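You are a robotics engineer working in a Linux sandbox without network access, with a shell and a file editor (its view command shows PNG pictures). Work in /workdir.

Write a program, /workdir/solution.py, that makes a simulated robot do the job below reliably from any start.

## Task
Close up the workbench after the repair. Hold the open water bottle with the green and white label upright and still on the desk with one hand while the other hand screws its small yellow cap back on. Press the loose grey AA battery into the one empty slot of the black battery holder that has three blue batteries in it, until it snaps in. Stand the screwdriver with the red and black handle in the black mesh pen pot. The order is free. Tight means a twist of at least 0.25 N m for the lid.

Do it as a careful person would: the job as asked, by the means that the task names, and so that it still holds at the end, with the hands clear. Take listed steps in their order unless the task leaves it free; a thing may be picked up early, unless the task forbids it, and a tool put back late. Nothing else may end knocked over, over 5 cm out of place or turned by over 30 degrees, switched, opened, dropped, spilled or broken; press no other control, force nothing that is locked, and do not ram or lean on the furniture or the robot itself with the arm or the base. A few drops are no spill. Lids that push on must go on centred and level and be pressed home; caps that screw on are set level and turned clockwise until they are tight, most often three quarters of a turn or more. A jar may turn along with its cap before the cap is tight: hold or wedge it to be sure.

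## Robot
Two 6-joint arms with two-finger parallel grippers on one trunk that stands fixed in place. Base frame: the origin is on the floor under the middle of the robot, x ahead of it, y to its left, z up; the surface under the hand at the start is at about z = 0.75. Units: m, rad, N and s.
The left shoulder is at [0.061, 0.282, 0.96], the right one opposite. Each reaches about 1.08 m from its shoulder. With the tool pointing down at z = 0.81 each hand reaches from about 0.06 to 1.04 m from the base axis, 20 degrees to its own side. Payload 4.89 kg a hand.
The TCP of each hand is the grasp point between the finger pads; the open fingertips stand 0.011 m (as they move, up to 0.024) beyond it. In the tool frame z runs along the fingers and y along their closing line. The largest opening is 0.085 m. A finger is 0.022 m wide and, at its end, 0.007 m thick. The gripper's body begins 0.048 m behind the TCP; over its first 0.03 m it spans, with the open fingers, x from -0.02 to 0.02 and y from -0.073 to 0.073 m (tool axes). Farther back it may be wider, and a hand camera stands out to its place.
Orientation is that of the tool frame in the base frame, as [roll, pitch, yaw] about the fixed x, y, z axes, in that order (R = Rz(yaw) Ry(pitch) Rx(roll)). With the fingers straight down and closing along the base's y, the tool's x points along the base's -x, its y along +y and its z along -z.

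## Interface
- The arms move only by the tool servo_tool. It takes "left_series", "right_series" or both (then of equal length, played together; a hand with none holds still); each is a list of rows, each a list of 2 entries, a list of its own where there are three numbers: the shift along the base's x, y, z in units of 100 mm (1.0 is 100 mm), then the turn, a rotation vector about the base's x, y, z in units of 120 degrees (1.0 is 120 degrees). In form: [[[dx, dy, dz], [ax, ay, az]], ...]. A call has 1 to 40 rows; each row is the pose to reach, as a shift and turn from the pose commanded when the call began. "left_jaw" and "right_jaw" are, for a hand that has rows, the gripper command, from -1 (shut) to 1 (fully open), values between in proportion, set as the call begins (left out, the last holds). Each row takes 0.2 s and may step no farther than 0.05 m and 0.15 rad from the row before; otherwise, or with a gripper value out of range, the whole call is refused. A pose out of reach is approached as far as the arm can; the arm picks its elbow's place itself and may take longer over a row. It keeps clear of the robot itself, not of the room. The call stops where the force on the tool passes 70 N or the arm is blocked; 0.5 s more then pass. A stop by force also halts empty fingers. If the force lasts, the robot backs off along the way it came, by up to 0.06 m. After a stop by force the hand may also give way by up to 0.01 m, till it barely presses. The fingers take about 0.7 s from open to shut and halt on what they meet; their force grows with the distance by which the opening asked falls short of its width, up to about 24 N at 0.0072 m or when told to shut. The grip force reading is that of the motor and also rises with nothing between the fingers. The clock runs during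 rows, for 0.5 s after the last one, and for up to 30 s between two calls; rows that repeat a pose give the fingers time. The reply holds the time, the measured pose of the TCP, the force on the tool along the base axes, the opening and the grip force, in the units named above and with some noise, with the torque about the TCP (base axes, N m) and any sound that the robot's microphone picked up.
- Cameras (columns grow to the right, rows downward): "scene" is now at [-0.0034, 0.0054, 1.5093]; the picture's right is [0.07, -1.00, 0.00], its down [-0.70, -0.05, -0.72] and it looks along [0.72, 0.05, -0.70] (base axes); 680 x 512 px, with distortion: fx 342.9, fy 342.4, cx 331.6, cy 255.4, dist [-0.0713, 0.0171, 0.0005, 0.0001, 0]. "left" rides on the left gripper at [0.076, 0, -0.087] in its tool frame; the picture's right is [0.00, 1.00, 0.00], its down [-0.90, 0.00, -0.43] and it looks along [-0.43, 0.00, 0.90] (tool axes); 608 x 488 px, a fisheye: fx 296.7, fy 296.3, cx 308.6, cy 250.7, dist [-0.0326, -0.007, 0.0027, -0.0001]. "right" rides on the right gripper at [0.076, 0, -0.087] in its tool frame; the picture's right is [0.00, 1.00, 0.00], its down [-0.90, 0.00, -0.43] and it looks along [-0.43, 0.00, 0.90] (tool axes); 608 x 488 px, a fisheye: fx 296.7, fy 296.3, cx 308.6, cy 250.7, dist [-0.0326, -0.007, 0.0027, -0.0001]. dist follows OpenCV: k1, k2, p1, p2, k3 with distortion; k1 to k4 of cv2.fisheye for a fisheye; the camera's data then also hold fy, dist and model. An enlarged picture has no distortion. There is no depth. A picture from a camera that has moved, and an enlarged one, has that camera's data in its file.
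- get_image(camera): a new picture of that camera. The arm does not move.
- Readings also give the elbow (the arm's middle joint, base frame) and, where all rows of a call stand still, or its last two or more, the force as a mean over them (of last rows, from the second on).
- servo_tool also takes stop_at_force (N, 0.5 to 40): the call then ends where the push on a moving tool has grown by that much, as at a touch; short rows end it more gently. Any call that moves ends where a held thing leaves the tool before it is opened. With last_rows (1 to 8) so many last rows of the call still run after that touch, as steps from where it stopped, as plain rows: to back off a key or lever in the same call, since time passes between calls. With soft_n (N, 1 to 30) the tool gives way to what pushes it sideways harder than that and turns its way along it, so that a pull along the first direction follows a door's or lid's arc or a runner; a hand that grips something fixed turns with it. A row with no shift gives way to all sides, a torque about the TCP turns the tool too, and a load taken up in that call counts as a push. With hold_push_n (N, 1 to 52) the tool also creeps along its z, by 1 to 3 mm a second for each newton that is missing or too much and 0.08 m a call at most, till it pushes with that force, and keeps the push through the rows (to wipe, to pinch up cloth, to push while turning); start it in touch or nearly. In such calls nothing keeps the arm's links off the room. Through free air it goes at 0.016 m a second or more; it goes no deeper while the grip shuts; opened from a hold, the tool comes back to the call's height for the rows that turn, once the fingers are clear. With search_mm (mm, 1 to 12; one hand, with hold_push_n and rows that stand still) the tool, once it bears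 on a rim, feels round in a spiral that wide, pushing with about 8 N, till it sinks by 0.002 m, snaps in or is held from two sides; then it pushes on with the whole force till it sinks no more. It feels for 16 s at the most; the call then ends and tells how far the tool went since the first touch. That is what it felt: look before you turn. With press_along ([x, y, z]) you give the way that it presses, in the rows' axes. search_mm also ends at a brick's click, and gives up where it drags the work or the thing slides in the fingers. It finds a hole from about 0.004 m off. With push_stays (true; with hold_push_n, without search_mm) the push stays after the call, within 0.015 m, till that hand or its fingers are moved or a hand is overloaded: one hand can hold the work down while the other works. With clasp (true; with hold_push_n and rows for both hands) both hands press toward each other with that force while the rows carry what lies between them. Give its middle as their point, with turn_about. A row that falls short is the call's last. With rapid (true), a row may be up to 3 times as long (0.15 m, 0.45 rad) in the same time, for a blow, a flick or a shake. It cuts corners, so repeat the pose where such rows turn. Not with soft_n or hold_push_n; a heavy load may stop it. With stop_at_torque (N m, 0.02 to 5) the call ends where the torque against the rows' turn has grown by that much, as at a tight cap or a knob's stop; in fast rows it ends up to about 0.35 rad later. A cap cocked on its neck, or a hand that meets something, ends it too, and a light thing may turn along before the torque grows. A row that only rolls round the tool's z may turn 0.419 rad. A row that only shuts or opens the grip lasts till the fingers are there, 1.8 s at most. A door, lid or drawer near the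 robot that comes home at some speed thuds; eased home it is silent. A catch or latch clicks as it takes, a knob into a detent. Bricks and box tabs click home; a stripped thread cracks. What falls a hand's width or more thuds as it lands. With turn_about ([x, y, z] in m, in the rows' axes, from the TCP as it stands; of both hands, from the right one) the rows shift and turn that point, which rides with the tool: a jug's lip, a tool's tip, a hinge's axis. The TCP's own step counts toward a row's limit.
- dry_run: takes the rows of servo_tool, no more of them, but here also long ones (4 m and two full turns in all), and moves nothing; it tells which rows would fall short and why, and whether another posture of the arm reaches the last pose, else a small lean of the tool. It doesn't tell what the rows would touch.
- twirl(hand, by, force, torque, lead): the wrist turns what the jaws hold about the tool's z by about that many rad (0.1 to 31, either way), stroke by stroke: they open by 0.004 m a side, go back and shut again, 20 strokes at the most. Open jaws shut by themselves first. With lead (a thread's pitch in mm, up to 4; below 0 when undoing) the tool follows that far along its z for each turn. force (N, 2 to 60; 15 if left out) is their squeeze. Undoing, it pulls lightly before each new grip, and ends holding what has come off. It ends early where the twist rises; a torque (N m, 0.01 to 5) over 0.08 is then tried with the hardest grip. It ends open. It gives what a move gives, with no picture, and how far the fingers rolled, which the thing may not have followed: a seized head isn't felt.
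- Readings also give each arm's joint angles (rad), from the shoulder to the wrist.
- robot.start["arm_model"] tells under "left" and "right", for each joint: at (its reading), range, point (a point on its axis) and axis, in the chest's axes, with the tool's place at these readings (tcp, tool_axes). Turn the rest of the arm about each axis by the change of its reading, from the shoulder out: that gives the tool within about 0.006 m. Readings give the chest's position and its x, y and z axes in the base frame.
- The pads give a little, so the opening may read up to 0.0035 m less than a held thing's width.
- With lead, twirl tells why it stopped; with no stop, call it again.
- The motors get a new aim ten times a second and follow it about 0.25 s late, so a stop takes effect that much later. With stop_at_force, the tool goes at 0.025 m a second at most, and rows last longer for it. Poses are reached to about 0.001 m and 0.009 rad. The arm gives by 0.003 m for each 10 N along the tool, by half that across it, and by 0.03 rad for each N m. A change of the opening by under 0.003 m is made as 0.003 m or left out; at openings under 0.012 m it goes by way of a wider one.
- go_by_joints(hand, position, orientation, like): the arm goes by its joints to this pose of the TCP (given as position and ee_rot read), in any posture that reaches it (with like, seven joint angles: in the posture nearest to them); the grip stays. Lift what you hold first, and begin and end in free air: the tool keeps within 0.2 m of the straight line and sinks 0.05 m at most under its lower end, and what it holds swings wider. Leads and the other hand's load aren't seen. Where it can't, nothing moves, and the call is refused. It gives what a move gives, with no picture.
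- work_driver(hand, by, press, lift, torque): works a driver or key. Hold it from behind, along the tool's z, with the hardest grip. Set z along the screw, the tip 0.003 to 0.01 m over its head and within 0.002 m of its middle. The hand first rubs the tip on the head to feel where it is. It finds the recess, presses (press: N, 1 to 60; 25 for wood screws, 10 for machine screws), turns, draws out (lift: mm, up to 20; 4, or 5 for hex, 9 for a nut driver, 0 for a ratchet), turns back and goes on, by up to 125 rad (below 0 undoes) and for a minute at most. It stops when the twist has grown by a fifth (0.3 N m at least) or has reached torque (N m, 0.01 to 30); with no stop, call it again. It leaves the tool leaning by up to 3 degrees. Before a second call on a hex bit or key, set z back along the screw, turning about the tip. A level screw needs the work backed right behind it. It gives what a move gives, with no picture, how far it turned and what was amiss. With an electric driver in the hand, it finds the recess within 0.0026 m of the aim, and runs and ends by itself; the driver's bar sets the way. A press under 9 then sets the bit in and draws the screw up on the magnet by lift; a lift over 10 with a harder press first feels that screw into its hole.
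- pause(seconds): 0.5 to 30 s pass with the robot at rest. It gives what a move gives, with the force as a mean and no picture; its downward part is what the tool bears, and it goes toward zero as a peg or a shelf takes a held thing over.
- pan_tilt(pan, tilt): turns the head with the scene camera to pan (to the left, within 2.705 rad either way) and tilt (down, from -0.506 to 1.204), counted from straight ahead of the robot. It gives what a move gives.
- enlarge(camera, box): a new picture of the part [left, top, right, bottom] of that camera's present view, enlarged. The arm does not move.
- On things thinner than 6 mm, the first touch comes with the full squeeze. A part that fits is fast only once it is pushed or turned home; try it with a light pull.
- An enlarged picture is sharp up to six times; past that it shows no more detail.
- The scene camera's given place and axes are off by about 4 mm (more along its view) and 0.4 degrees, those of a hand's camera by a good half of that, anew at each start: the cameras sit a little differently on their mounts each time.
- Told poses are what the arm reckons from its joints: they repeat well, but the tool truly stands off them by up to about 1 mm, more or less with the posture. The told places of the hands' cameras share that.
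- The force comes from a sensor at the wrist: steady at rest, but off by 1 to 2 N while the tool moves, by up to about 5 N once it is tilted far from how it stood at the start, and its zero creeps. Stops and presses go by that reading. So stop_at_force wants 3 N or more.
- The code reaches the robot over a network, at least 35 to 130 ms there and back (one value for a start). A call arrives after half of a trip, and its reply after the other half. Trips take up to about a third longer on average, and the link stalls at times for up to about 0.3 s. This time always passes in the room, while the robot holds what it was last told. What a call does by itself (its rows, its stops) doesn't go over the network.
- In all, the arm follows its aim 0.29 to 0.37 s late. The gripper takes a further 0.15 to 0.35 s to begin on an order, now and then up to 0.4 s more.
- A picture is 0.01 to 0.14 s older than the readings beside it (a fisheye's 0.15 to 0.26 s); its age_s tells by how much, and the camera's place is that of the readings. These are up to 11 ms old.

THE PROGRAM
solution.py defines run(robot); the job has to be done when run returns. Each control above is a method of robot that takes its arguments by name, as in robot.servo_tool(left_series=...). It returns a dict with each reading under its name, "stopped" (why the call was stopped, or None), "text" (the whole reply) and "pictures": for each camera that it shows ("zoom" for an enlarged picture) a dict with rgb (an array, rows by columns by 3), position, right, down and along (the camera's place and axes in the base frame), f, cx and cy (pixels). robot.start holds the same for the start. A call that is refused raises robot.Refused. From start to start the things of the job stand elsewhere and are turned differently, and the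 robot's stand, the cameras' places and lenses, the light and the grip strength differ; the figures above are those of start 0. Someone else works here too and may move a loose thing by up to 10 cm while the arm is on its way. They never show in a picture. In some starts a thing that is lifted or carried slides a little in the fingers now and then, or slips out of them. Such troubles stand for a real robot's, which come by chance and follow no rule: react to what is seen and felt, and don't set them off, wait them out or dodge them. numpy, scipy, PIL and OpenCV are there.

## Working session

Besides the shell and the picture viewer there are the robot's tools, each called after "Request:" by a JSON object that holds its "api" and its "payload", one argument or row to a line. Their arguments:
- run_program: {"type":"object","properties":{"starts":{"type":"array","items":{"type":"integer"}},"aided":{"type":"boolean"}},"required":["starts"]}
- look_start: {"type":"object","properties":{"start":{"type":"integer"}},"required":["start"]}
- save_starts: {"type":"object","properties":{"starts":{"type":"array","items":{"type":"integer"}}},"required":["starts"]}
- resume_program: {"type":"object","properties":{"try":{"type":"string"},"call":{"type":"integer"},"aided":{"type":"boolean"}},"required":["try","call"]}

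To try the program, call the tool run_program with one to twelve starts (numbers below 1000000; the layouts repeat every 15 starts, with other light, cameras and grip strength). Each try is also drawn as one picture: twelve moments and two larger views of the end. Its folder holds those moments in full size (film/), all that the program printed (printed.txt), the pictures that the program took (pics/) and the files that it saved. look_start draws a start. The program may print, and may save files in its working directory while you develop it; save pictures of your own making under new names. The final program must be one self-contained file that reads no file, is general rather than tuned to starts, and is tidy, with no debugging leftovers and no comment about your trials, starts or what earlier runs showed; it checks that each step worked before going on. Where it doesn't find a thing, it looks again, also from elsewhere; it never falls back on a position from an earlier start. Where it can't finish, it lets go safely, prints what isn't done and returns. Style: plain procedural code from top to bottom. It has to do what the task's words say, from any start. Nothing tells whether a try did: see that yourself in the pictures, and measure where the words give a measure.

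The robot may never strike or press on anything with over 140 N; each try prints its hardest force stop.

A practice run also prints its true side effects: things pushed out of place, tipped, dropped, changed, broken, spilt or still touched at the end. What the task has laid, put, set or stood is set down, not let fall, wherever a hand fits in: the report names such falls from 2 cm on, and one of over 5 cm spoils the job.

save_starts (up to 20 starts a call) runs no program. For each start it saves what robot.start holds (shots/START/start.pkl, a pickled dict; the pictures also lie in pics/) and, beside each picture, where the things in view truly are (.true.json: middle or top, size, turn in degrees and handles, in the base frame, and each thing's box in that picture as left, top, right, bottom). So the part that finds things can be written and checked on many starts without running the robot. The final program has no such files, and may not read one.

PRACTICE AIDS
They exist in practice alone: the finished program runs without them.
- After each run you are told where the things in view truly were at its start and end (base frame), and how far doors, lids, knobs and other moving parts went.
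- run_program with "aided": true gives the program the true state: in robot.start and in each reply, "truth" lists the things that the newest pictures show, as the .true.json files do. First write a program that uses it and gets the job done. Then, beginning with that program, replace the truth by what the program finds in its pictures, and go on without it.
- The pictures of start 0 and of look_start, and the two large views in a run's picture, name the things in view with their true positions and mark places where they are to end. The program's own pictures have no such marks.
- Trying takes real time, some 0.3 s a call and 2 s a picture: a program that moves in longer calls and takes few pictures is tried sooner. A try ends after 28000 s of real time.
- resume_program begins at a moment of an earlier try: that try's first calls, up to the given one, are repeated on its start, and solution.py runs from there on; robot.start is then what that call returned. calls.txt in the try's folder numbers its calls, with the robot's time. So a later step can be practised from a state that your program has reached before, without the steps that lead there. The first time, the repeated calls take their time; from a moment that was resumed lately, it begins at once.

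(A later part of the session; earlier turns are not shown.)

```bash
cd /workdir && sed -n 1,420p solution.py
```

```text
"""Close up the workbench: cap the bottle, fit the battery, stand the screwdriver in the pot."""

import cv2
import numpy as np
from scipy.optimize import least_squares
from scipy.spatial.transform import Rotation

# ---------------------------------------------------------------- sizes (m) and state

HANDS = ("left", "right")
SIDE = {"left": 1.0, "right": -1.0}
OTHER = {"left": "right", "right": "left"}
UP = np.array([0.0, 0.0, 1.0])
FULL_OPENING = 0.085
JOINT_LOW = np.array([-2.967, -1.658, 0.035, -1.152, 0.0, -3.054])
JOINT_HIGH = np.array([2.967, 1.955, 2.862, 4.765, 2.967, 3.054])
MAST = np.array([[-0.03, 0.0, 0.04, 1.0]])  # the pole that bears the head: x, y, radius and height

BOTTLE_RADIUS, BOTTLE_HEIGHT = 0.032, 0.213
CAP_RADIUS, CAP_HEIGHT = 0.016, 0.013
CELL_RADIUS, CELL_LENGTH = 0.0072, 0.050
HOLDER_HEIGHT, SLOT_PITCH = 0.020, 0.0149
POT_RADIUS, POT_HEIGHT = 0.040, 0.098
DRIVER_LENGTH, HANDLE_RADIUS = 0.144, 0.0095
CLUTTER_HEIGHT = 0.21

state = {}   # the robot, its latest reading, what is known of the desk and the cameras' corrections
things = {}  # where each thing of the job was last seen: its middle "at" and its "axis"
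loose = []   # the things that still stand or lie free on the desk
held = {}    # what each hand carries: its "name", and its "at" and "axis" in the tool's frame


def require(condition, complaint):
    if not condition:
        raise RuntimeError(complaint)


# ---------------------------------------------------------------- geometry


def vec(*values):
    return np.array(values, float)


def unit(v):
    return v / np.linalg.norm(v)


def heading(angle):
    return vec(np.cos(angle), np.sin(angle), 0.0)


def bearing(v):
    return np.arctan2(v[1], v[0])


def level_distance(a, b):
    return np.linalg.norm((a - b)[:2])


def at_height(point, height):
    """The point over or under the given one that lies this high above the desk."""
    return vec(point[0], point[1], state["desk"] + height)


def turn(axis, angle):
    return Rotation.from_rotvec(axis * angle).as_matrix()


def tool_frame(camera_side, lean=0.0):
    """Fingers down with the camera toward a bearing; a positive lean lifts the camera's side."""
    x = heading(camera_side) * np.cos(lean) + UP * np.sin(lean)
    z = heading(camera_side) * np.sin(lean) - UP * np.cos(lean)
    return np.column_stack([x, np.cross(z, x), z])


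def finger_reach(opening):
    """How far the fingertips stand beyond the TCP; the linkage pushes them out as it shuts."""
    return 0.024 - 0.92 * (0.057 - np.sqrt(0.057 ** 2 - (opening / 2 - 0.005) ** 2))


# ---------------------------------------------------------------- the arms and their clearance


def arm_posture(hand, p, frame):
    """The six joint angles and the corners of the arm at a pose, or None out of reach."""
    s, along = SIDE[hand], frame[:, 2]
    shoulder = vec(0.06, 0.42 * s, 0.96)
    wrist = p - 0.242 * along
    spread = level_distance(wrist, shoulder)
    if spread < 0.14:
        return None
    swing = bearing(wrist - shoulder) + s * np.arcsin(0.134 / spread)
    ahead, across = heading(swing), heading(swing + np.pi / 2)
    pitch = np.arctan2(-along @ ahead, -along[2])
    link = ahead * np.cos(pitch) - UP * np.sin(pitch)
    fore = wrist - 0.1 * link + 0.134 * s * across
    out, rise = (fore - shoulder) @ ahead, fore[2] - shoulder[2]
    fold = (out ** 2 + rise ** 2 - 0.425 ** 2 - 0.392 ** 2) / (2 * 0.425 * 0.392)
    if abs(fold) > 1:
        return None
    bend = np.arccos(fold)
    lift = np.arctan2(out, rise) - np.arctan2(0.392 * np.sin(bend), 0.425 + 0.392 * np.cos(bend))
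    joints = vec(-s * swing, lift, bend, lift + bend - pitch,
                 np.arccos(np.clip(-s * along @ across, -1, 1)),
                 np.arctan2(-s * link @ frame[:, 1], -link @ frame[:, 0]))
    elbow = shoulder + 0.425 * (ahead * np.sin(lift) + UP * np.cos(lift))
    inward = -0.135 * s * across
    return joints, [shoulder, shoulder + inward, elbow + inward, elbow, fore, fore + inward, wrist]


def frame_of(hand, joints):
    """The tool's orientation at these joint angles."""
    s = SIDE[hand]
    return (turn(UP, -s * joints[0]) @ turn(vec(0, 1, 0), joints[1] + joints[2] - joints[3])
            @ turn(vec(s, 0, 0), joints[4] - np.pi / 2) @ turn(UP, s * joints[5]) @ tool_frame(np.pi))


def hand_balls(p, frame, opening):
    """The fingers (first four rows), gripper, camera and wrist as rows of x, y, z and radius."""
    half = opening / 2
    balls = [[x, s * (half + 0.003), finger_reach(opening) - 0.007, 0.007]
             for s in (1, -1) for x in (0.005, -0.005)]
    for s in (1, -1):
        balls += [[0, s * (half + 0.008), -0.008, 0.014], [0, s * (half + 0.014), -0.030, 0.020],
                  [0, s * (0.036 + 0.4 * half), -0.052, 0.020], [0, s * (0.046 + 0.2 * half), -0.070, 0.020],
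                  [0, s * 0.018, -0.078, 0.030]]
    balls += [[0, 0, z, 0.041] for z in np.arange(-0.105, -0.27, -0.026)]
    balls += [[0.082, 0, -0.101, 0.026], [0.055, 0, -0.120, 0.016]]
    balls = np.array(balls, float)
    balls[:, :3] = p + balls[:, :3] @ frame.T
    return balls


def arm_balls(corners):
    """The links as rows of x, y, z and radius, from the shoulder out; the motors' housings overhang their corners."""
    links = zip(corners, corners[1:], (0, 0, 0.035, 0, 0.025, 0.028), (0.06, 0.052, 0.062, 0.041, 0.045, 0.047),
                (3, 10, 3, 11, 4, 3))
    return np.vstack([np.c_[np.linspace(a + overhang * unit(a - b), b, count), np.full(count, radius)]
                      for a, b, overhang, radius, count in links])


def load_balls(hand, p, frame):
    """What a hand carries as rows of x, y, z and radius."""
    if hand not in held:
        return np.zeros((0, 4))
    half, radius = {"cap": (0.0, 0.018), "battery": (0.018, 0.009), "screwdriver": (0.063, 0.011)}[held[hand]["name"]]
    middles = held[hand]["at"] + np.linspace(-half, half, 7)[:, None] * held[hand]["axis"]
    return np.c_[p + middles @ frame.T, np.full(7, radius)]


def body_balls(hand, p, frame, opening):
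    posture = arm_posture(hand, p, frame)
    links = [arm_balls(posture[1])] if posture else []
    return np.vstack([hand_balls(p, frame, opening), *links, load_balls(hand, p, frame)])


def posts(ignore):
    """The loose things on the desk as upright cylinders: rows of x, y, radius and height."""
    shapes = {"bottle": [(0, 0.033, 0.15), (0, 0.027, 0.175), (0, 0.019, 0.219)],
              "pot": [(0, 0.042, 0.10)] + [(0, 0.06, 0.14)] * state["potted"], "cap": [(0, 0.017, 0.025)],
              "battery": [(along, 0.009, 0.015) for along in (-0.018, -0.006, 0.006, 0.018)],
              "screwdriver": [(along, 0.012, 0.02) for along in np.linspace(-0.063, 0.063, 8)]}
    rows = []
    for name, thing in things.items():
        if name in shapes and name not in ignore:
            for along, radius, height in shapes[name]:
                middle = thing["at"] + along * thing["axis"]
                rows.append([middle[0], middle[1], radius, height])
    return np.array(rows).reshape(-1, 4)


def gap_to_posts(balls, cylinders):
    out = np.linalg.norm(balls[:, None, :2] - cylinders[:, :2], axis=2) - cylinders[:, 2]
    over = balls[:, None, 2] - state["desk"] - cylinders[:, 3]
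    gaps = np.hypot(np.maximum(out, 0), np.maximum(over, 0)) + np.minimum(np.maximum(out, over), 0)
    return np.min(gaps - balls[:, 3:], initial=1.0)


def gap_between(balls, others):
    return np.min(np.linalg.norm(balls[:, None, :3] - others[:, :3], axis=2) - balls[:, 3:] - others[:, 3])


def surroundings(hand, ignore=(), alone=False):
    """What a hand has to keep clear of: the loose things, the clutter behind them, the other arm (alone: at home)."""
    other = OTHER[hand]
    return {"posts": posts(ignore), "back": state["back"],
            "other": body_balls(other, *(home_pose(other) if alone else pose(other)), reading(other, "opening"))}


def clearance(hand, p, frame, opening, around):
    """The least room (m) that the arm has at a pose; being near a joint's limit or a barred posture counts too."""
    posture = arm_posture(hand, p, frame)
    if posture is None:
        return -1.0
    joints, corners = posture
    gripper, arm = hand_balls(p, frame, opening), arm_balls(corners)
    carried = load_balls(hand, p, frame)
    outer = np.vstack([gripper, arm[16:], carried])
    over_desk = outer[:, 2] - state["desk"]
    before, above = around["back"] - outer[:, 0], over_desk - CLUTTER_HEIGHT
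    to_clutter = np.hypot(np.maximum(before, 0), np.maximum(above, 0)) + np.minimum(np.maximum(before, above), 0)
    stand = np.maximum(outer[:, 0] - 0.18, over_desk - 0.06)
    pedestal = np.array([[*corners[0][:2], 0.065, corners[0][2] + 0.06 - state["desk"]]])
    return min(0.25 * np.min(np.minimum(joints - JOINT_LOW, JOINT_HIGH - joints) - [0, 0, 0.03, 0.03, 0.2, 0.03]),
               gap_to_posts(outer, around["posts"]),
               np.min(to_clutter - outer[:, 3]),
               np.min(stand - outer[:, 3]),
               np.min(gripper[14:, 2] - gripper[14:, 3]) - state["desk"],
               np.min(arm[:, 2] - arm[:, 3]) - state["desk"],
               gap_to_posts(arm, MAST),
               gap_to_posts(np.vstack([gripper, arm[24:]]), pedestal),
               gap_between(np.vstack([gripper, arm[28:]]), arm[:10]),
               gap_between(gripper[:14], arm[16:27]) - 0.035,
               gap_between(gripper[-2:], arm[16:27]) - 0.02,
               min([0.25 * np.abs(joints - barred).max() - 0.03 for barred in state["barred"][hand]], default=1.0),
               gap_between(np.vstack([gripper, arm, carried]), around["other"]))


# ---------------------------------------------------------------- moving


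def command(name, **arguments):
    reply = getattr(state["robot"], name)(**arguments)
    if "left_position" in reply:
        state["reading"] = reply
    return reply


def reading(hand, name):
    return np.array(state["reading"][hand + "_" + name], float)


def pose(hand):
    return reading(hand, "position"), Rotation.from_euler("xyz", reading(hand, "ee_rot")).as_matrix()


def play(hand, poses, **options):
    """Send poses as rows, in as many calls as it takes; tells what stopped them, if anything did."""
    for first in range(0, len(poses), 28):
        p0, frame0 = pose(hand)
        rows = [[((p - p0) / 0.1).tolist(),
                 (Rotation.from_matrix(frame @ frame0.T).as_rotvec() / np.radians(120)).tolist()]
                for p, frame in poses[first:first + 28]]
        stopped = command("servo_tool", **{hand + "_series": rows}, **options)["stopped"]
        if stopped:
            return stopped
    return None


def go(hand, poses):
    """Go through poses to the last, and fail if something stops the arm."""
    stopped = play(hand, poses + poses[-1:])
    require(not stopped, f"the {hand} hand was stopped: {stopped}")


def confirm_arrival(hand, p, frame):
    """Fail if the hand is not where it was sent, and bar that posture from later plans."""
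    if np.linalg.norm(pose(hand)[0] - p) > 0.007:
        state["barred"][hand] += (arm_posture(hand, p, frame) or [])[:1]
        require(False, f"the {hand} hand fell short")


def straight(start, end, step):
    """Poses along the line between two poses, the end included."""
    spin = Rotation.from_matrix(end[1] @ start[1].T).as_rotvec()
    count = int(max(np.linalg.norm(end[0] - start[0]) / step, np.linalg.norm(spin) / 0.08)) + 1
    return [(start[0] + (end[0] - start[0]) * k / count, turn(spin, k / count) @ start[1])
            for k in range(1, count + 1)]


def sweep(hand, start, end, step):
    """Like straight, but the tool turns the way round that its joints allow."""
    postures = arm_posture(hand, *start), arm_posture(hand, *end)
    if None in postures:
        return None
    first, change = postures[0][0], postures[1][0] - postures[0][0]
    spin = abs(change[0]) + abs(change[1] + change[2] - change[3]) + abs(change[4]) + abs(change[5])
    count = int(max(np.linalg.norm(end[0] - start[0]) / step, spin / 0.1)) + 1
    return [(start[0] + (end[0] - start[0]) * k / count, frame_of(hand, first + change * k / count))
            for k in range(1, count + 1)]


def move(hand, p, frame=None, step=0.02):
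    """Go straight to a pose."""
    go(hand, straight(pose(hand), (p, pose(hand)[1] if frame is None else frame), step))


def settle(hand, p, frame):
    """Go straight to a pose and trim away what the arm falls short of it."""
    for _ in range(3):
        move(hand, p, frame, step=0.012)
        confirm_arrival(hand, p, frame)
        here, facing = pose(hand)
        if np.linalg.norm(here - p) < 0.0006 and Rotation.from_matrix(facing @ frame.T).magnitude() < 0.008:
            break


def feel_towards(hand, p, force=4.0, step=0.002):
    """Creep toward a point; True if the hand touched something on the way. An arm that is blocked goes back."""
    start = pose(hand)
    stopped = play(hand, straight(start, (p, start[1]), step), stop_at_force=force)
    if not stopped:
        confirm_arrival(hand, p, start[1])
    elif "blocked" in stopped:
        move(hand, *start)
        require(False, f"the {hand} arm was blocked")
    return bool(stopped)


def hold_still(hand, rows=3, **options):
    return command("servo_tool", **{hand + "_series": [[[0, 0, 0], [0, 0, 0]]] * rows}, **options)


def set_jaw(hand, opening):
    """Ask for an opening; gives the one that the fingers reach."""
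    hold_still(hand, 2, **{hand + "_jaw": float(np.clip(2 * opening / FULL_OPENING - 1, -1, 1))})
    return float(reading(hand, "opening"))


def in_reach(hand, spot, height):
    """The point this high over a spot, drawn toward the shoulder where the lifted arm could not get there."""
    shoulder = vec(0.06, 0.42 * SIDE[hand], 0.0)
    return at_height(shoulder + (spot - shoulder) * min(1.0, 0.79 / level_distance(spot, shoulder)), height)


def home_pose(hand):
    return vec(0.44, 0.46 * SIDE[hand], state["desk"] + 0.40), tool_frame(np.pi)


def route(hand, start, end, opening, around, step):
    """The lowest way between two poses that leaves enough room: its least room and its poses."""
    ends = [clearance(hand, *place, opening, around) for place in (start, end)]
    wanted = min(0.025, min(ends) - 0.003)
    best = (-np.inf, None)
    for by_home in (False, True):
        for height in (-np.inf, 0.10, 0.16, 0.22, 0.28, 0.34, 0.40):
            raised = [(vec(p[0], p[1], max(p[2], state["desk"] + height)), frame) for p, frame in (start, end)]
            stops = [start, raised[0]] + [home_pose(hand)] * by_home + [raised[1], end]
            legs = [sweep(hand, a, b, step) for a, b in zip(stops, stops[1:]) if b[0] is not a[0]]
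            if None in legs:
                continue
            poses = [place for leg in legs for place in leg]
            postures = [arm_posture(hand, *place) for place in [start] + poses]
            if None in postures or np.abs(np.diff([joints for joints, _ in postures], axis=0)).max() > 0.6:
                continue
            room = min(clearance(hand, *place, opening, around) for place in poses)
            if room >= wanted:
                return max(room, 0.0), poses
            if room > best[0]:
                best = (room, poses)
    return best


def travel(hand, p, frame, ignore=()):
    """Go to a pose round or over whatever stands in the way."""
    room, poses = route(hand, pose(hand), (p, frame), float(reading(hand, "opening")),
                        surroundings(hand, ignore), 0.02 if hand in held else 0.03)
    require(room >= 0, f"the {hand} hand has no clear way")
    go(hand, poses)
    confirm_arrival(hand, p, frame)


def go_home(hand):
    travel(hand, *home_pose(hand))


def withdraw(hand, distance):
    p, frame = pose(hand)
    move(hand, p - distance * frame[:, 2], step=0.012)


def choose(hand, options, opening, around):
    """Of options (cost, poses), the one that best trades room against cost: its worth, room and poses."""
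    best = (-np.inf, -1.0, None)
    for cost, poses in sorted(options, key=lambda option: option[0]):
        room, worth = 0.03, 0.03 - cost
        for place in poses:
            if worth <= best[0]:
                break
            room = min(room, clearance(hand, *place, opening, around))
            worth = room - cost - (room <= 0)
        if worth > best[0]:
            best = (worth, room, poses)
    return best


def wrist_cost(hand, p, frame):
    """A slight liking for postures with the wrist near the middle of its range."""
    posture = arm_posture(hand, p, frame)
    return 1.0 if posture is None else 0.0005 * abs(posture[0][5]) + 0.002 * abs(np.cos(posture[0][4]))


# ---------------------------------------------------------------- cameras

LENS_PLACE = vec(0.076, 0.0, -0.087)
LENS_AXES = np.array([[0.0, 1.0, 0.0], [-0.9022, 0.0, -0.4311], [-0.4311, 0.0, 0.9022]]).T


def mounted(view, mount):
    """A view with its camera shifted and turned a little, in the camera's own axes."""
    return dict(view, eye=view["eye"] + view["axes"] @ mount[:3], axes=view["axes"] @ turn(mount[3:], 1.0))


def project(view, points):
    local = (points - view["eye"]) @ view["axes"]
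    return local[..., :2] / np.maximum(local[..., 2:], 1e-3) * view["f"] + view["centre"]


def rays(view, pixels):
    flat = (pixels - view["centre"]) / view["f"]
    return np.concatenate([flat, np.ones_like(flat[..., :1])], axis=-1) @ view["axes"].T


def on_level(view, pixels, z):
    """Where the rays through these pixels meet a level plane."""
    way = rays(view, pixels)
    return view["eye"] + way * (z - view["eye"][2]) / np.minimum(way[..., 2:], -1e-3)
```

```bash
cd /workdir && sed -n 420,760p solution.py
```

```text
def enlarged(camera, middle, half):
    height, width = state["robot"].start["pictures"][camera]["rgb"].shape[:2]
    half = int(np.clip(half, 30, height / 2 - 1))
    u, v = int(np.clip(middle[0], half, width - half)), int(np.clip(middle[1], half, height - half))
    picture = command("enlarge", camera=camera, box=[u - half, v - half, u + half, v + half])["pictures"]["zoom"]
    return {"rgb": np.asarray(picture["rgb"]), "camera": camera, "eye": np.array(picture["position"]),
            "axes": np.column_stack([picture["right"], picture["down"], picture["along"]]),
            "f": picture["f"], "centre": vec(picture["cx"], picture["cy"])}


def hand_view(hand, point, radius):
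    """An enlarged picture, from where the hand is, of a ball round a point."""
    p, frame = pose(hand)
    lens = state["robot"].start["pictures"][hand]
    local = (frame.T @ (point - p) - LENS_PLACE) @ LENS_AXES
    off_axis = np.arctan2(np.linalg.norm(local[:2]), local[2])
    middle = vec(lens["cx"], lens["cy"]) + lens["f"] * off_axis * unit(local[:2] + 1e-9)
    view = enlarged(hand, middle, lens["f"] * np.arctan(radius / np.linalg.norm(local)))
    return mounted(dict(view, eye=p + frame @ LENS_PLACE, axes=frame @ LENS_AXES), state["mount"][hand])


def head_view(point, radius):
    """Turn the head to a point and take an enlarged picture of a ball round it."""
    lens = state["robot"].start["pictures"]["scene"]
    way = point - np.array(lens["position"])
    dip = np.arctan2(-way[2], np.linalg.norm(way[:2]))
    tilt = min(dip, 1.2)
    command("pan_tilt", pan=float(bearing(way)), tilt=float(tilt))
    middle = vec(lens["cx"], lens["cy"] + lens["f"] * np.tan(dip - tilt))
    return enlarged("scene", middle, lens["f"] * radius / np.linalg.norm(way))


def sample(view, image, points):
    """An image's values where these points show; NaN outside the picture."""
    pixels = project(view, points).astype(np.float32).reshape(len(points), -1, 2)
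    return cv2.remap(image, pixels, None, cv2.INTER_LINEAR, borderValue=np.nan).reshape(points.shape[:-1])


def level_grid(middle, count, pitch, height):
    """Points on a level plane, count of them to each side of the middle: rows along y, columns along x."""
    xs, ys = np.meshgrid(*[np.arange(-count, count + 1) * pitch] * 2)
    return at_height(middle, height) + np.dstack([xs, ys, 0 * xs])


def level_map(view, image, middle, count, pitch, height):
    """An image laid flat on such a plane."""
    blur = 0.35 * pitch * view["f"] / np.linalg.norm(at_height(middle, height) - view["eye"])
    return sample(view, cv2.GaussianBlur(image, (0, 0), blur), level_grid(middle, count, pitch, height))


def grain_matches(views, middle):
    """Where patches of the desk's grain show in pairs of views: rows of the two views and the two pixels."""
    grid, flats, found = level_grid(middle, 480, 0.0007, 0.0), [], []
    for view in views:
        flat = sample(view, np.log(view["rgb"].astype(np.float32).sum(axis=2) + 20), grid)
        flats.append(cv2.GaussianBlur(flat, (0, 0), 1.0) - cv2.GaussianBlur(flat, (0, 0), 4.0))
    for first, second in zip(*np.triu_indices(len(views), 1)):
        for row, column in np.mgrid[48:913:32, 48:913:32].reshape(2, -1).T:
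            patch = flats[first][row - 22:row + 23, column - 22:column + 23]
            window = flats[second][row - 46:row + 47, column - 46:column + 47]
            if grid[row, column, 0] > state["back"] - 0.015 or np.isnan(patch.sum() + window.sum()):
                continue
            fits = cv2.matchTemplate(window, patch, cv2.TM_CCOEFF_NORMED)
            _, best, _, (u, v) = cv2.minMaxLoc(fits)
            if best > 0.6 and 0 < min(u, v) and max(u, v) < 48:
                before, after = vec(fits[v, u - 1], fits[v - 1, u]), vec(fits[v, u + 1], fits[v + 1, u])
                shift = vec(u, v) - 24 + (before - after) / (2 * (before + after - 2 * best) - 1e-9)
                found.append([first, second, *project(views[first], grid[row, column]),
                              *project(views[second], grid[row, column] + 0.0007 * vec(*shift, 0))])
    return np.array(found).reshape(-1, 6)


def fit_mount(views, middle):
    """How a hand's camera sits off its nominal place, from views of the desk that have to agree."""
    pairs = grain_matches(views, middle)
    usual = np.repeat([0.003, 0.005], 3)

    def misfit(size):
        gaps = np.zeros((len(pairs), 3))
        for index, view in enumerate(views):
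            for side, sign in ((0, 1), (1, -1)):
                rows = pairs[:, side] == index
                pixels = pairs[rows, 2 + 2 * side:4 + 2 * side]
                gaps[rows] += sign * on_level(mounted(view, size * usual), pixels, state["desk"])
        return np.append(gaps[:, :2] / 0.0005, 0.1 * np.sqrt(len(pairs) + 100) * size)

    rough = least_squares(misfit, np.zeros(6), loss="soft_l1").x
    return least_squares(misfit, rough, loss="cauchy").x * usual


# ---------------------------------------------------------------- finding things in a picture

WOOD = vec(0.27, -0.10)  # the desk's red and blue against its green, as logarithms


def ramp(values, zero, one):
    return np.clip((values - zero) / (one - zero), 0, 1)


def light_and_hue(view, blur):
    """The logarithms of a picture's green, and of its red and blue against that, less the camera's cast."""
    logs = np.log(cv2.GaussianBlur(view["rgb"].astype(np.float32), (0, 0), blur) + 6)
    return logs[..., 1], logs[..., ::2] - logs[..., 1:2] - np.float32(state["cast"][view["camera"]])


def desk_grid():
    return level_grid(vec(0.5, 0.0, 0.0), 350, 0.002, 0.0)


def grain_hues(view):
    """The hue at each point of the desk's grid that shows streaks along the desk, as wood does; else NaN."""
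    grid = desk_grid()
    light = sample(view, light_and_hue(view, 0.8)[0], grid)
    across, along = [np.nan_to_num(cv2.Sobel(light, -1, *way)) ** 2 for way in ((1, 0), (0, 1))]
    streaks = cv2.GaussianBlur((across - along) / (across + along + 0.002), (0, 0), 5)
    hue = light_and_hue(view, 3)[1]
    return np.dstack([np.where(streaks > 0.3, sample(view, hue[..., k].copy(), grid), np.nan) for k in (0, 1)])


def balance(views):
    """Take a camera's colour cast from the bare wood in its pictures."""
    hues, wood = np.vstack([grain_hues(view)[::3, ::3].reshape(-1, 2) for view in views]), WOOD
    for radius in (0.2, 0.14, 0.10, 0.08, 0.06):
        wood = np.median(np.vstack([wood, hues[np.linalg.norm(hues - wood, axis=1) < radius]]), axis=0)
    state["cast"][views[0]["camera"]] += wood - WOOD


def colours(view):
    """Maps of how much each pixel has of the colours that tell the things apart."""
    if "colours" not in view:
        light, hue = light_and_hue(view, 0.8)
        a, b = hue[..., 0], hue[..., 1]
        green = ramp(-(a + b) / 2, -0.05, 0.08) * ramp(a, 0.28, 0.16)
        plain = ramp(a, 0.5, 0.4) * ramp(b, -0.36, -0.26) * ramp(b, 0.2, 0.12)
        view["colours"] = {
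            "yellow": ramp(b, -0.3, -0.65) * ramp(a, 0.65, 0.5) * ramp(a, -0.2, -0.05),
            "tinged": ramp(b, -0.12, -0.5) * ramp(a, 0.65, 0.5) * ramp(a, -0.2, -0.05),
            "red": ramp(a, 0.5, 0.8) * ramp(b, -0.45, -0.25),
            "blue": ramp(b, -0.1, 0.4) * ramp(a, 0.9, 0.7),
            "green": green, "plain": plain,
            "pale": np.maximum(plain * ramp(a - b, 0.4, 0.25), green),
            "grey": np.maximum(ramp(a - b, 0.6, 0.0), 0.8 * green),
            "dark": ramp(light, 5.5, 1.8)}
    return view["colours"]


def ring(inner, outer):
    return lambda u, v, slant: np.minimum(np.hypot(u, v) - inner, outer - np.hypot(u, v))


def boxes(*limits):
    return lambda u, v, slant: np.max([np.min([u - u0, u1 - u, v - v0, v1 - v], axis=0)
                                       for u0, u1, v0, v1 in limits], axis=0)


def round_wheel(inner, outer):
    """A band between two distances from the outline that the cap has on its side, seen at a slant."""
    def shape(u, v, slant):
        w = np.linspace(-16, 16, 17)[:, None, None]
        out = np.maximum(abs(u - slant[0] * w) - 6.5, np.hypot(v - slant[1] * w, w) - 16).min(axis=0)
        return np.minimum(out - inner, outer - out)
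    return shape


def stripes(half_length, half_width, *middles):
    return [(-half_length, half_length, v - half_width, v + half_width) for v in middles]


# What each thing looks like, in mm along its axis (u) and to the left of it (v). Each mark is
# a colour, a height over the desk, where it is, where it is not, and the least contrast that counts.
# The holder's middle is its empty slot, and its axis points to that slot's plus end.
# The "wheel" is the cap on its side, and the "hollow" is what the cap shows when it is upside down.
BLUE_CELLS = (14.9, -14.9, -29.8)
END_WALLS = [(25.5, 28, -36, 21), (-28, -25.5, -36, 21)]
MARKS = {
    "cap": [("yellow", 7, ring(-9, 17.5), ring(19, 28), 0.3), ("plain", 3, ring(23, 34), ring(-9, 14), 0.3)],
    "wheel": [("yellow", 16, round_wheel(-30, 0), round_wheel(1.5, 5), 0.3),
              ("plain", 16, round_wheel(6, 16), round_wheel(-30, -2), 0.3)],
    "hollow": [("dark", 13, ring(10.5, 13), ring(14, 15.4), 0.03)],
    "bottle": [("tinged", 200, ring(13.3, 16), ring(17.5, 24), 0.15),
               ("tinged", 200, ring(13.3, 16), ring(-9, 8), 0.15), ("pale", 90, ring(-9, 30), None, 0.2)],
    "capped": [("yellow", 210, ring(-9, 17), ring(19, 26), 0.3), ("pale", 90, ring(24, 30), None, 0.2)],
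    "pot": [("grey", 4, ring(-9, 38), ring(42, 48), 0.1), ("dark", 96, ring(38.3, 40.5), ring(42, 45), 0.025),
            ("pale", 4, ring(-9, 36), None, 0.2)],
    "screwdriver": [("red", 15, boxes((-55, -22, -6, 6)),
                     boxes((-85, -60, -9, 9), (-18, -15, -9, 9), (-2, 20, -9, 9)), 0.1),
                    ("dark", 10, boxes((-70, -15, -9.5, 9.5), (-15, 4, -7, 7)),
                     boxes((-70, 4, 12, 17), (-70, 4, -17, -12), (-83, -73, -9, 9), (6, 16, -9, 9)), 0.05),
                    ("grey", 9, boxes((8, 70, -1.5, 1.5)), boxes((8, 70, 3, 6), (8, 70, -6, -3)), 0.06),
                    ("grey", 9, boxes((8, 22, -1.5, 1.5)), boxes((-87, -76, -1.5, 1.5)), 0.03)],
    "battery": [("green", 11, boxes(*stripes(24, 7, 0)), boxes(*stripes(34, 3, 12, -12)), 0.05),
                ("grey", 7, boxes(*stripes(24, 7.2, 0)), boxes(*stripes(24, 2.7, 10.3, -10.3)), 0.08),
                ("grey", 13, boxes((14, 24.5, -4, 4), (-24.5, -14, -4, 4)),
                 boxes((24.5, 32, -4, 4), (-32, -24.5, -4, 4)), 0.08),
                ("plain", 0, ring(30, 40), None, 0.2)],
    "holder": [("dark", 16, boxes(*stripes(23, 7, 0)), boxes(*stripes(24, 4.5, *BLUE_CELLS)), 0.04),
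               ("dark", 14, boxes(*stripes(24, 1.2, 22.4, 7.4, -7.4, -22.4, -37.2)),
                boxes(*stripes(24, 4.5, *BLUE_CELLS)), 0.04),
               ("dark", 17, boxes(*END_WALLS), boxes(*stripes(24, 4.5, *BLUE_CELLS)), 0.04),
               ("blue", 16, boxes(*stripes(24.5, 6.5, *BLUE_CELLS)), boxes(*stripes(23, 6, 0), *END_WALLS), 0.08)]}
SPAN = {"cap": 0.035, "wheel": 0.04, "hollow": 0.016, "bottle": 0.031, "capped": 0.031, "pot": 0.049,
        "screwdriver": 0.087, "battery": 0.041, "holder": 0.05}
TURNS = {"wheel": 180, "screwdriver": 360, "battery": 180, "holder": 360}
LEAST_FIT = {"cap": 0.55, "wheel": 0.65, "hollow": 0.35, "bottle": 0.18, "capped": 0.42, "pot": 0.2,
             "screwdriver": 0.25, "battery": 0.25, "holder": 0.19}
MIDDLE_HEIGHT = {"cap": CAP_HEIGHT / 2, "wheel": CAP_RADIUS, "bottle": 0.2, "capped": 0.2, "pot": 0.05,
                 "screwdriver": HANDLE_RADIUS, "battery": CELL_RADIUS, "holder": 0.01}


def mean_and_spread(flat, area):
    kernel = (area / area.sum()).astype(np.float32)
    mean = cv2.filter2D(flat, -1, kernel)
    return mean, np.maximum(cv2.filter2D(flat ** 2, -1, kernel) - mean ** 2, 0)


def matches(view, look, middle, reach, pitch, angles, count=1):
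    """The best fits (0 to 1) of a thing's marks within reach of a point, each with its place and angle."""
    cells, border = int(reach / pitch), int(SPAN[look] / pitch) + 1
    flats = [level_map(view, colours(view)[colour], middle, cells + border, pitch, height / 1000)
             for colour, height, *_ in MARKS[look]]
    allowed = cv2.blur(np.isfinite(flats[0]).astype(np.float32), (border + 1, border + 1)) > 0.99
    if look != "holder":
        allowed &= level_grid(middle, cells + border, pitch, 0.0)[..., 0] < state["back"] + 0.025
    flats = np.nan_to_num(flats)
    xs, ys = np.meshgrid(*[np.arange(-border, border + 1) * pitch * 1000] * 2)
    fits = np.array([allowed] * len(angles), np.float32)
    for fit, angle in zip(fits, angles):
        u, v = xs * np.cos(angle) + ys * np.sin(angle), ys * np.cos(angle) - xs * np.sin(angle)
        slant = turn(UP, -angle) @ (view["eye"] - middle) / (view["eye"] - middle)[2]
        for flat, (_, _, inside, outside, least) in zip(flats, MARKS[look]):
            (high, spread), (low, other) = [mean_and_spread(flat, ramp(shape(u, v, slant), -500 * pitch, 500 * pitch))
                                            if shape else (0, 0) for shape in (inside, outside)]
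            fit *= np.maximum(high - low, 0) / np.sqrt((high - low) ** 2 + 2 * (spread + other) + least ** 2)
    fits = fits[:, border:-border, border:-border]
    best, found = fits.max(axis=0), []
    for _ in range(count):
        _, peak, _, (column, row) = cv2.minMaxLoc(best)
        found.append((peak, middle + pitch * vec(column - cells, row - cells, 0), angles[fits[:, row, column].argmax()]))
        cv2.circle(best, (column, row), int(0.02 / pitch), 0, -1)
    return found


def look_of(name, axis):
    """The marks by which a thing that lies with this axis is known."""
    if name == "cap" and abs(axis[2]) < 0.5:
        return "wheel"
    return "capped" if name == "bottle" and "cap" not in loose else name


def detect(view, name, middle, reach, look=None):
    """The best find of a thing within reach of a point: how sure it is (1 is enough), and its place and axis."""
    if look is None:
        looks = sorted({look_of(name, axis) for axis in (UP, heading(0.0))})
        return max((detect(view, name, middle, reach, look) for look in looks), key=lambda find: find[0])
    turns, angles = look in TURNS, -np.radians(np.arange(0, TURNS.get(look, 1), 10))
    found = matches(view, look, middle, reach, 0.0022 if turns else 0.0015, angles, 4)
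    if look == "wheel":
        found = matches(view, look, found[0][1], 0.008, 0.0015, angles)
    for pitch, spread in ((0.001, 2.5), (0.0004, 0.8)):
        swings = np.radians(spread * np.arange(-2 * turns, 2 * turns + 1))
        found = [max((matches(view, look, at, 4.5 * pitch, pitch, angle + swings)[0]
                      for fit, at, angle in found if fit >= 0.3 * found[0][0]), key=lambda find: find[0])]
    fit, at, angle = found[0]
    axis = heading(angle) if turns else UP
    if name in ("cap", "battery") and name in things and axis @ things[name]["axis"] < 0:
        axis = -axis
    return fit / LEAST_FIT[look], {"at": at_height(at, MIDDLE_HEIGHT[look]), "axis": axis}


# ---------------------------------------------------------------- following a thing in the fingers

# The part of each thing that is watched, as a cylinder (its ends along the axis and its radius),
# and the colour difference that shows its outline or its print whatever the light.
WATCHED = {"cap": (-CAP_HEIGHT / 2, CAP_HEIGHT / 2, CAP_RADIUS, (0, 1, -1)),
           "battery": (-0.025, 0.025, CELL_RADIUS, (0, 1, -1)),
           "screwdriver": (-0.062, -0.002, 0.009, (1, -1, 0))}
USUAL_SLIDE = vec(0.004, 0.004, 0.12, 0.3)  # along x, along z, swing, roll about its own axis


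def edges(view, name, blur):
    """The edges of a thing's colour in a picture, all brought to about one strength."""
    tint = view["rgb"].astype(np.float32) @ np.float32(WATCHED[name][3])
    band = cv2.GaussianBlur(tint, (0, 0), blur) - cv2.GaussianBlur(tint, (0, 0), 2.5 * blur)
    return band / np.sqrt(cv2.GaussianBlur(band ** 2, (0, 0), 3 * blur) + 30.0)


def in_tool(view, p, frame):
    return dict(view, eye=frame.T @ (view["eye"] - p), axes=frame.T @ view["axes"])


def watched_points(view, name, thing):
    """Where the picture's rays meet a held thing; of the plain cap, only those along its outline."""
    first, last, radius, _ = WATCHED[name]
    height, width = view["rgb"].shape[:2]
    ways = rays(view, np.mgrid[0:width:4, 0:height:4].reshape(2, -1).T.astype(float))
    depths = (thing["at"] - view["eye"]) @ view["axes"][:, 2] + np.arange(-0.05, 0.05, 0.0005)
    offsets = (view["eye"] - thing["at"] + ways[:, None] * depths[:, None]).astype(np.float32)
    along = offsets @ thing["axis"]
    out = np.linalg.norm(np.cross(offsets, thing["axis"]), axis=2) - radius
    rounded = (out + along - last) / np.sqrt(2) + 0.0016
    outside = np.max([out, first - along, along - last, rounded], axis=0)
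    nearest = outside.min(axis=1)
    step, used = (outside < 0).argmax(axis=1), nearest < -0.001
    if name == "cap":
        step, used = outside.argmin(axis=1), abs(nearest + 0.0003) < 0.0012
    return (thing["at"] + offsets[np.arange(len(ways)), step])[used, None]


def slid(points, slide):
    """Points of a held thing after it slid along the pads and swung about the closing line at the fingertips."""
    pivot = vec(0, 0, 0.018)
    return (points - pivot) @ turn(vec(0, 1, 0), slide[2]).T + pivot + vec(slide[0], 0, slide[1])


def slide_between(before, after, name, thing):
    """How a held thing has slid between two pictures, and how well (up to 1) they then agree."""
    points = watched_points(before, name, thing)
    tries = np.mgrid[-2.5:2.6:0.2, -1.5:1.6:1.5, -1.5:1.6:1.5, -2:2.1:0.5].reshape(4, -1).T
    for blur in (6.0, 4.0) if name == "screwdriver" else (4.0, 2.5, 1.6):
        wanted, seen = sample(before, edges(before, name, blur), points).ravel(), edges(after, name, blur)

        def misfit(size):
            rolled = thing["at"] + (points - thing["at"]) @ turn(thing["axis"], size[3] * USUAL_SLIDE[3]).T
            found = sample(after, seen, slid(rolled, size * USUAL_SLIDE)).ravel()
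            return np.append(np.nan_to_num(found - wanted, nan=1.0) / np.sqrt(len(points)), 0.1 * size)

        def slopes(size):
            return np.column_stack([(misfit(size + step) - misfit(size - step)) / 0.04 for step in 0.02 * np.eye(4)])

        tries = [least_squares(misfit, size, slopes, max_nfev=15).x
                 for size in sorted(tries, key=lambda size: np.sum(misfit(size) ** 2))[:4]]
    size = min(tries, key=lambda size: np.sum(misfit(size) ** 2))
    return size * USUAL_SLIDE, 1 - np.sum(misfit(size) ** 2) / (2 * np.nanvar(wanted))


def rim_darkness(view, end, outward):
    """How plainly an end of the battery has the dark rim that only its minus end has round the metal."""
    across = unit(np.cross(UP, outward))
    angles = np.radians(np.arange(-110, 111, 10))[:, None]
    spokes = np.sin(angles) * across + np.cos(angles) * np.cross(across, outward)
```

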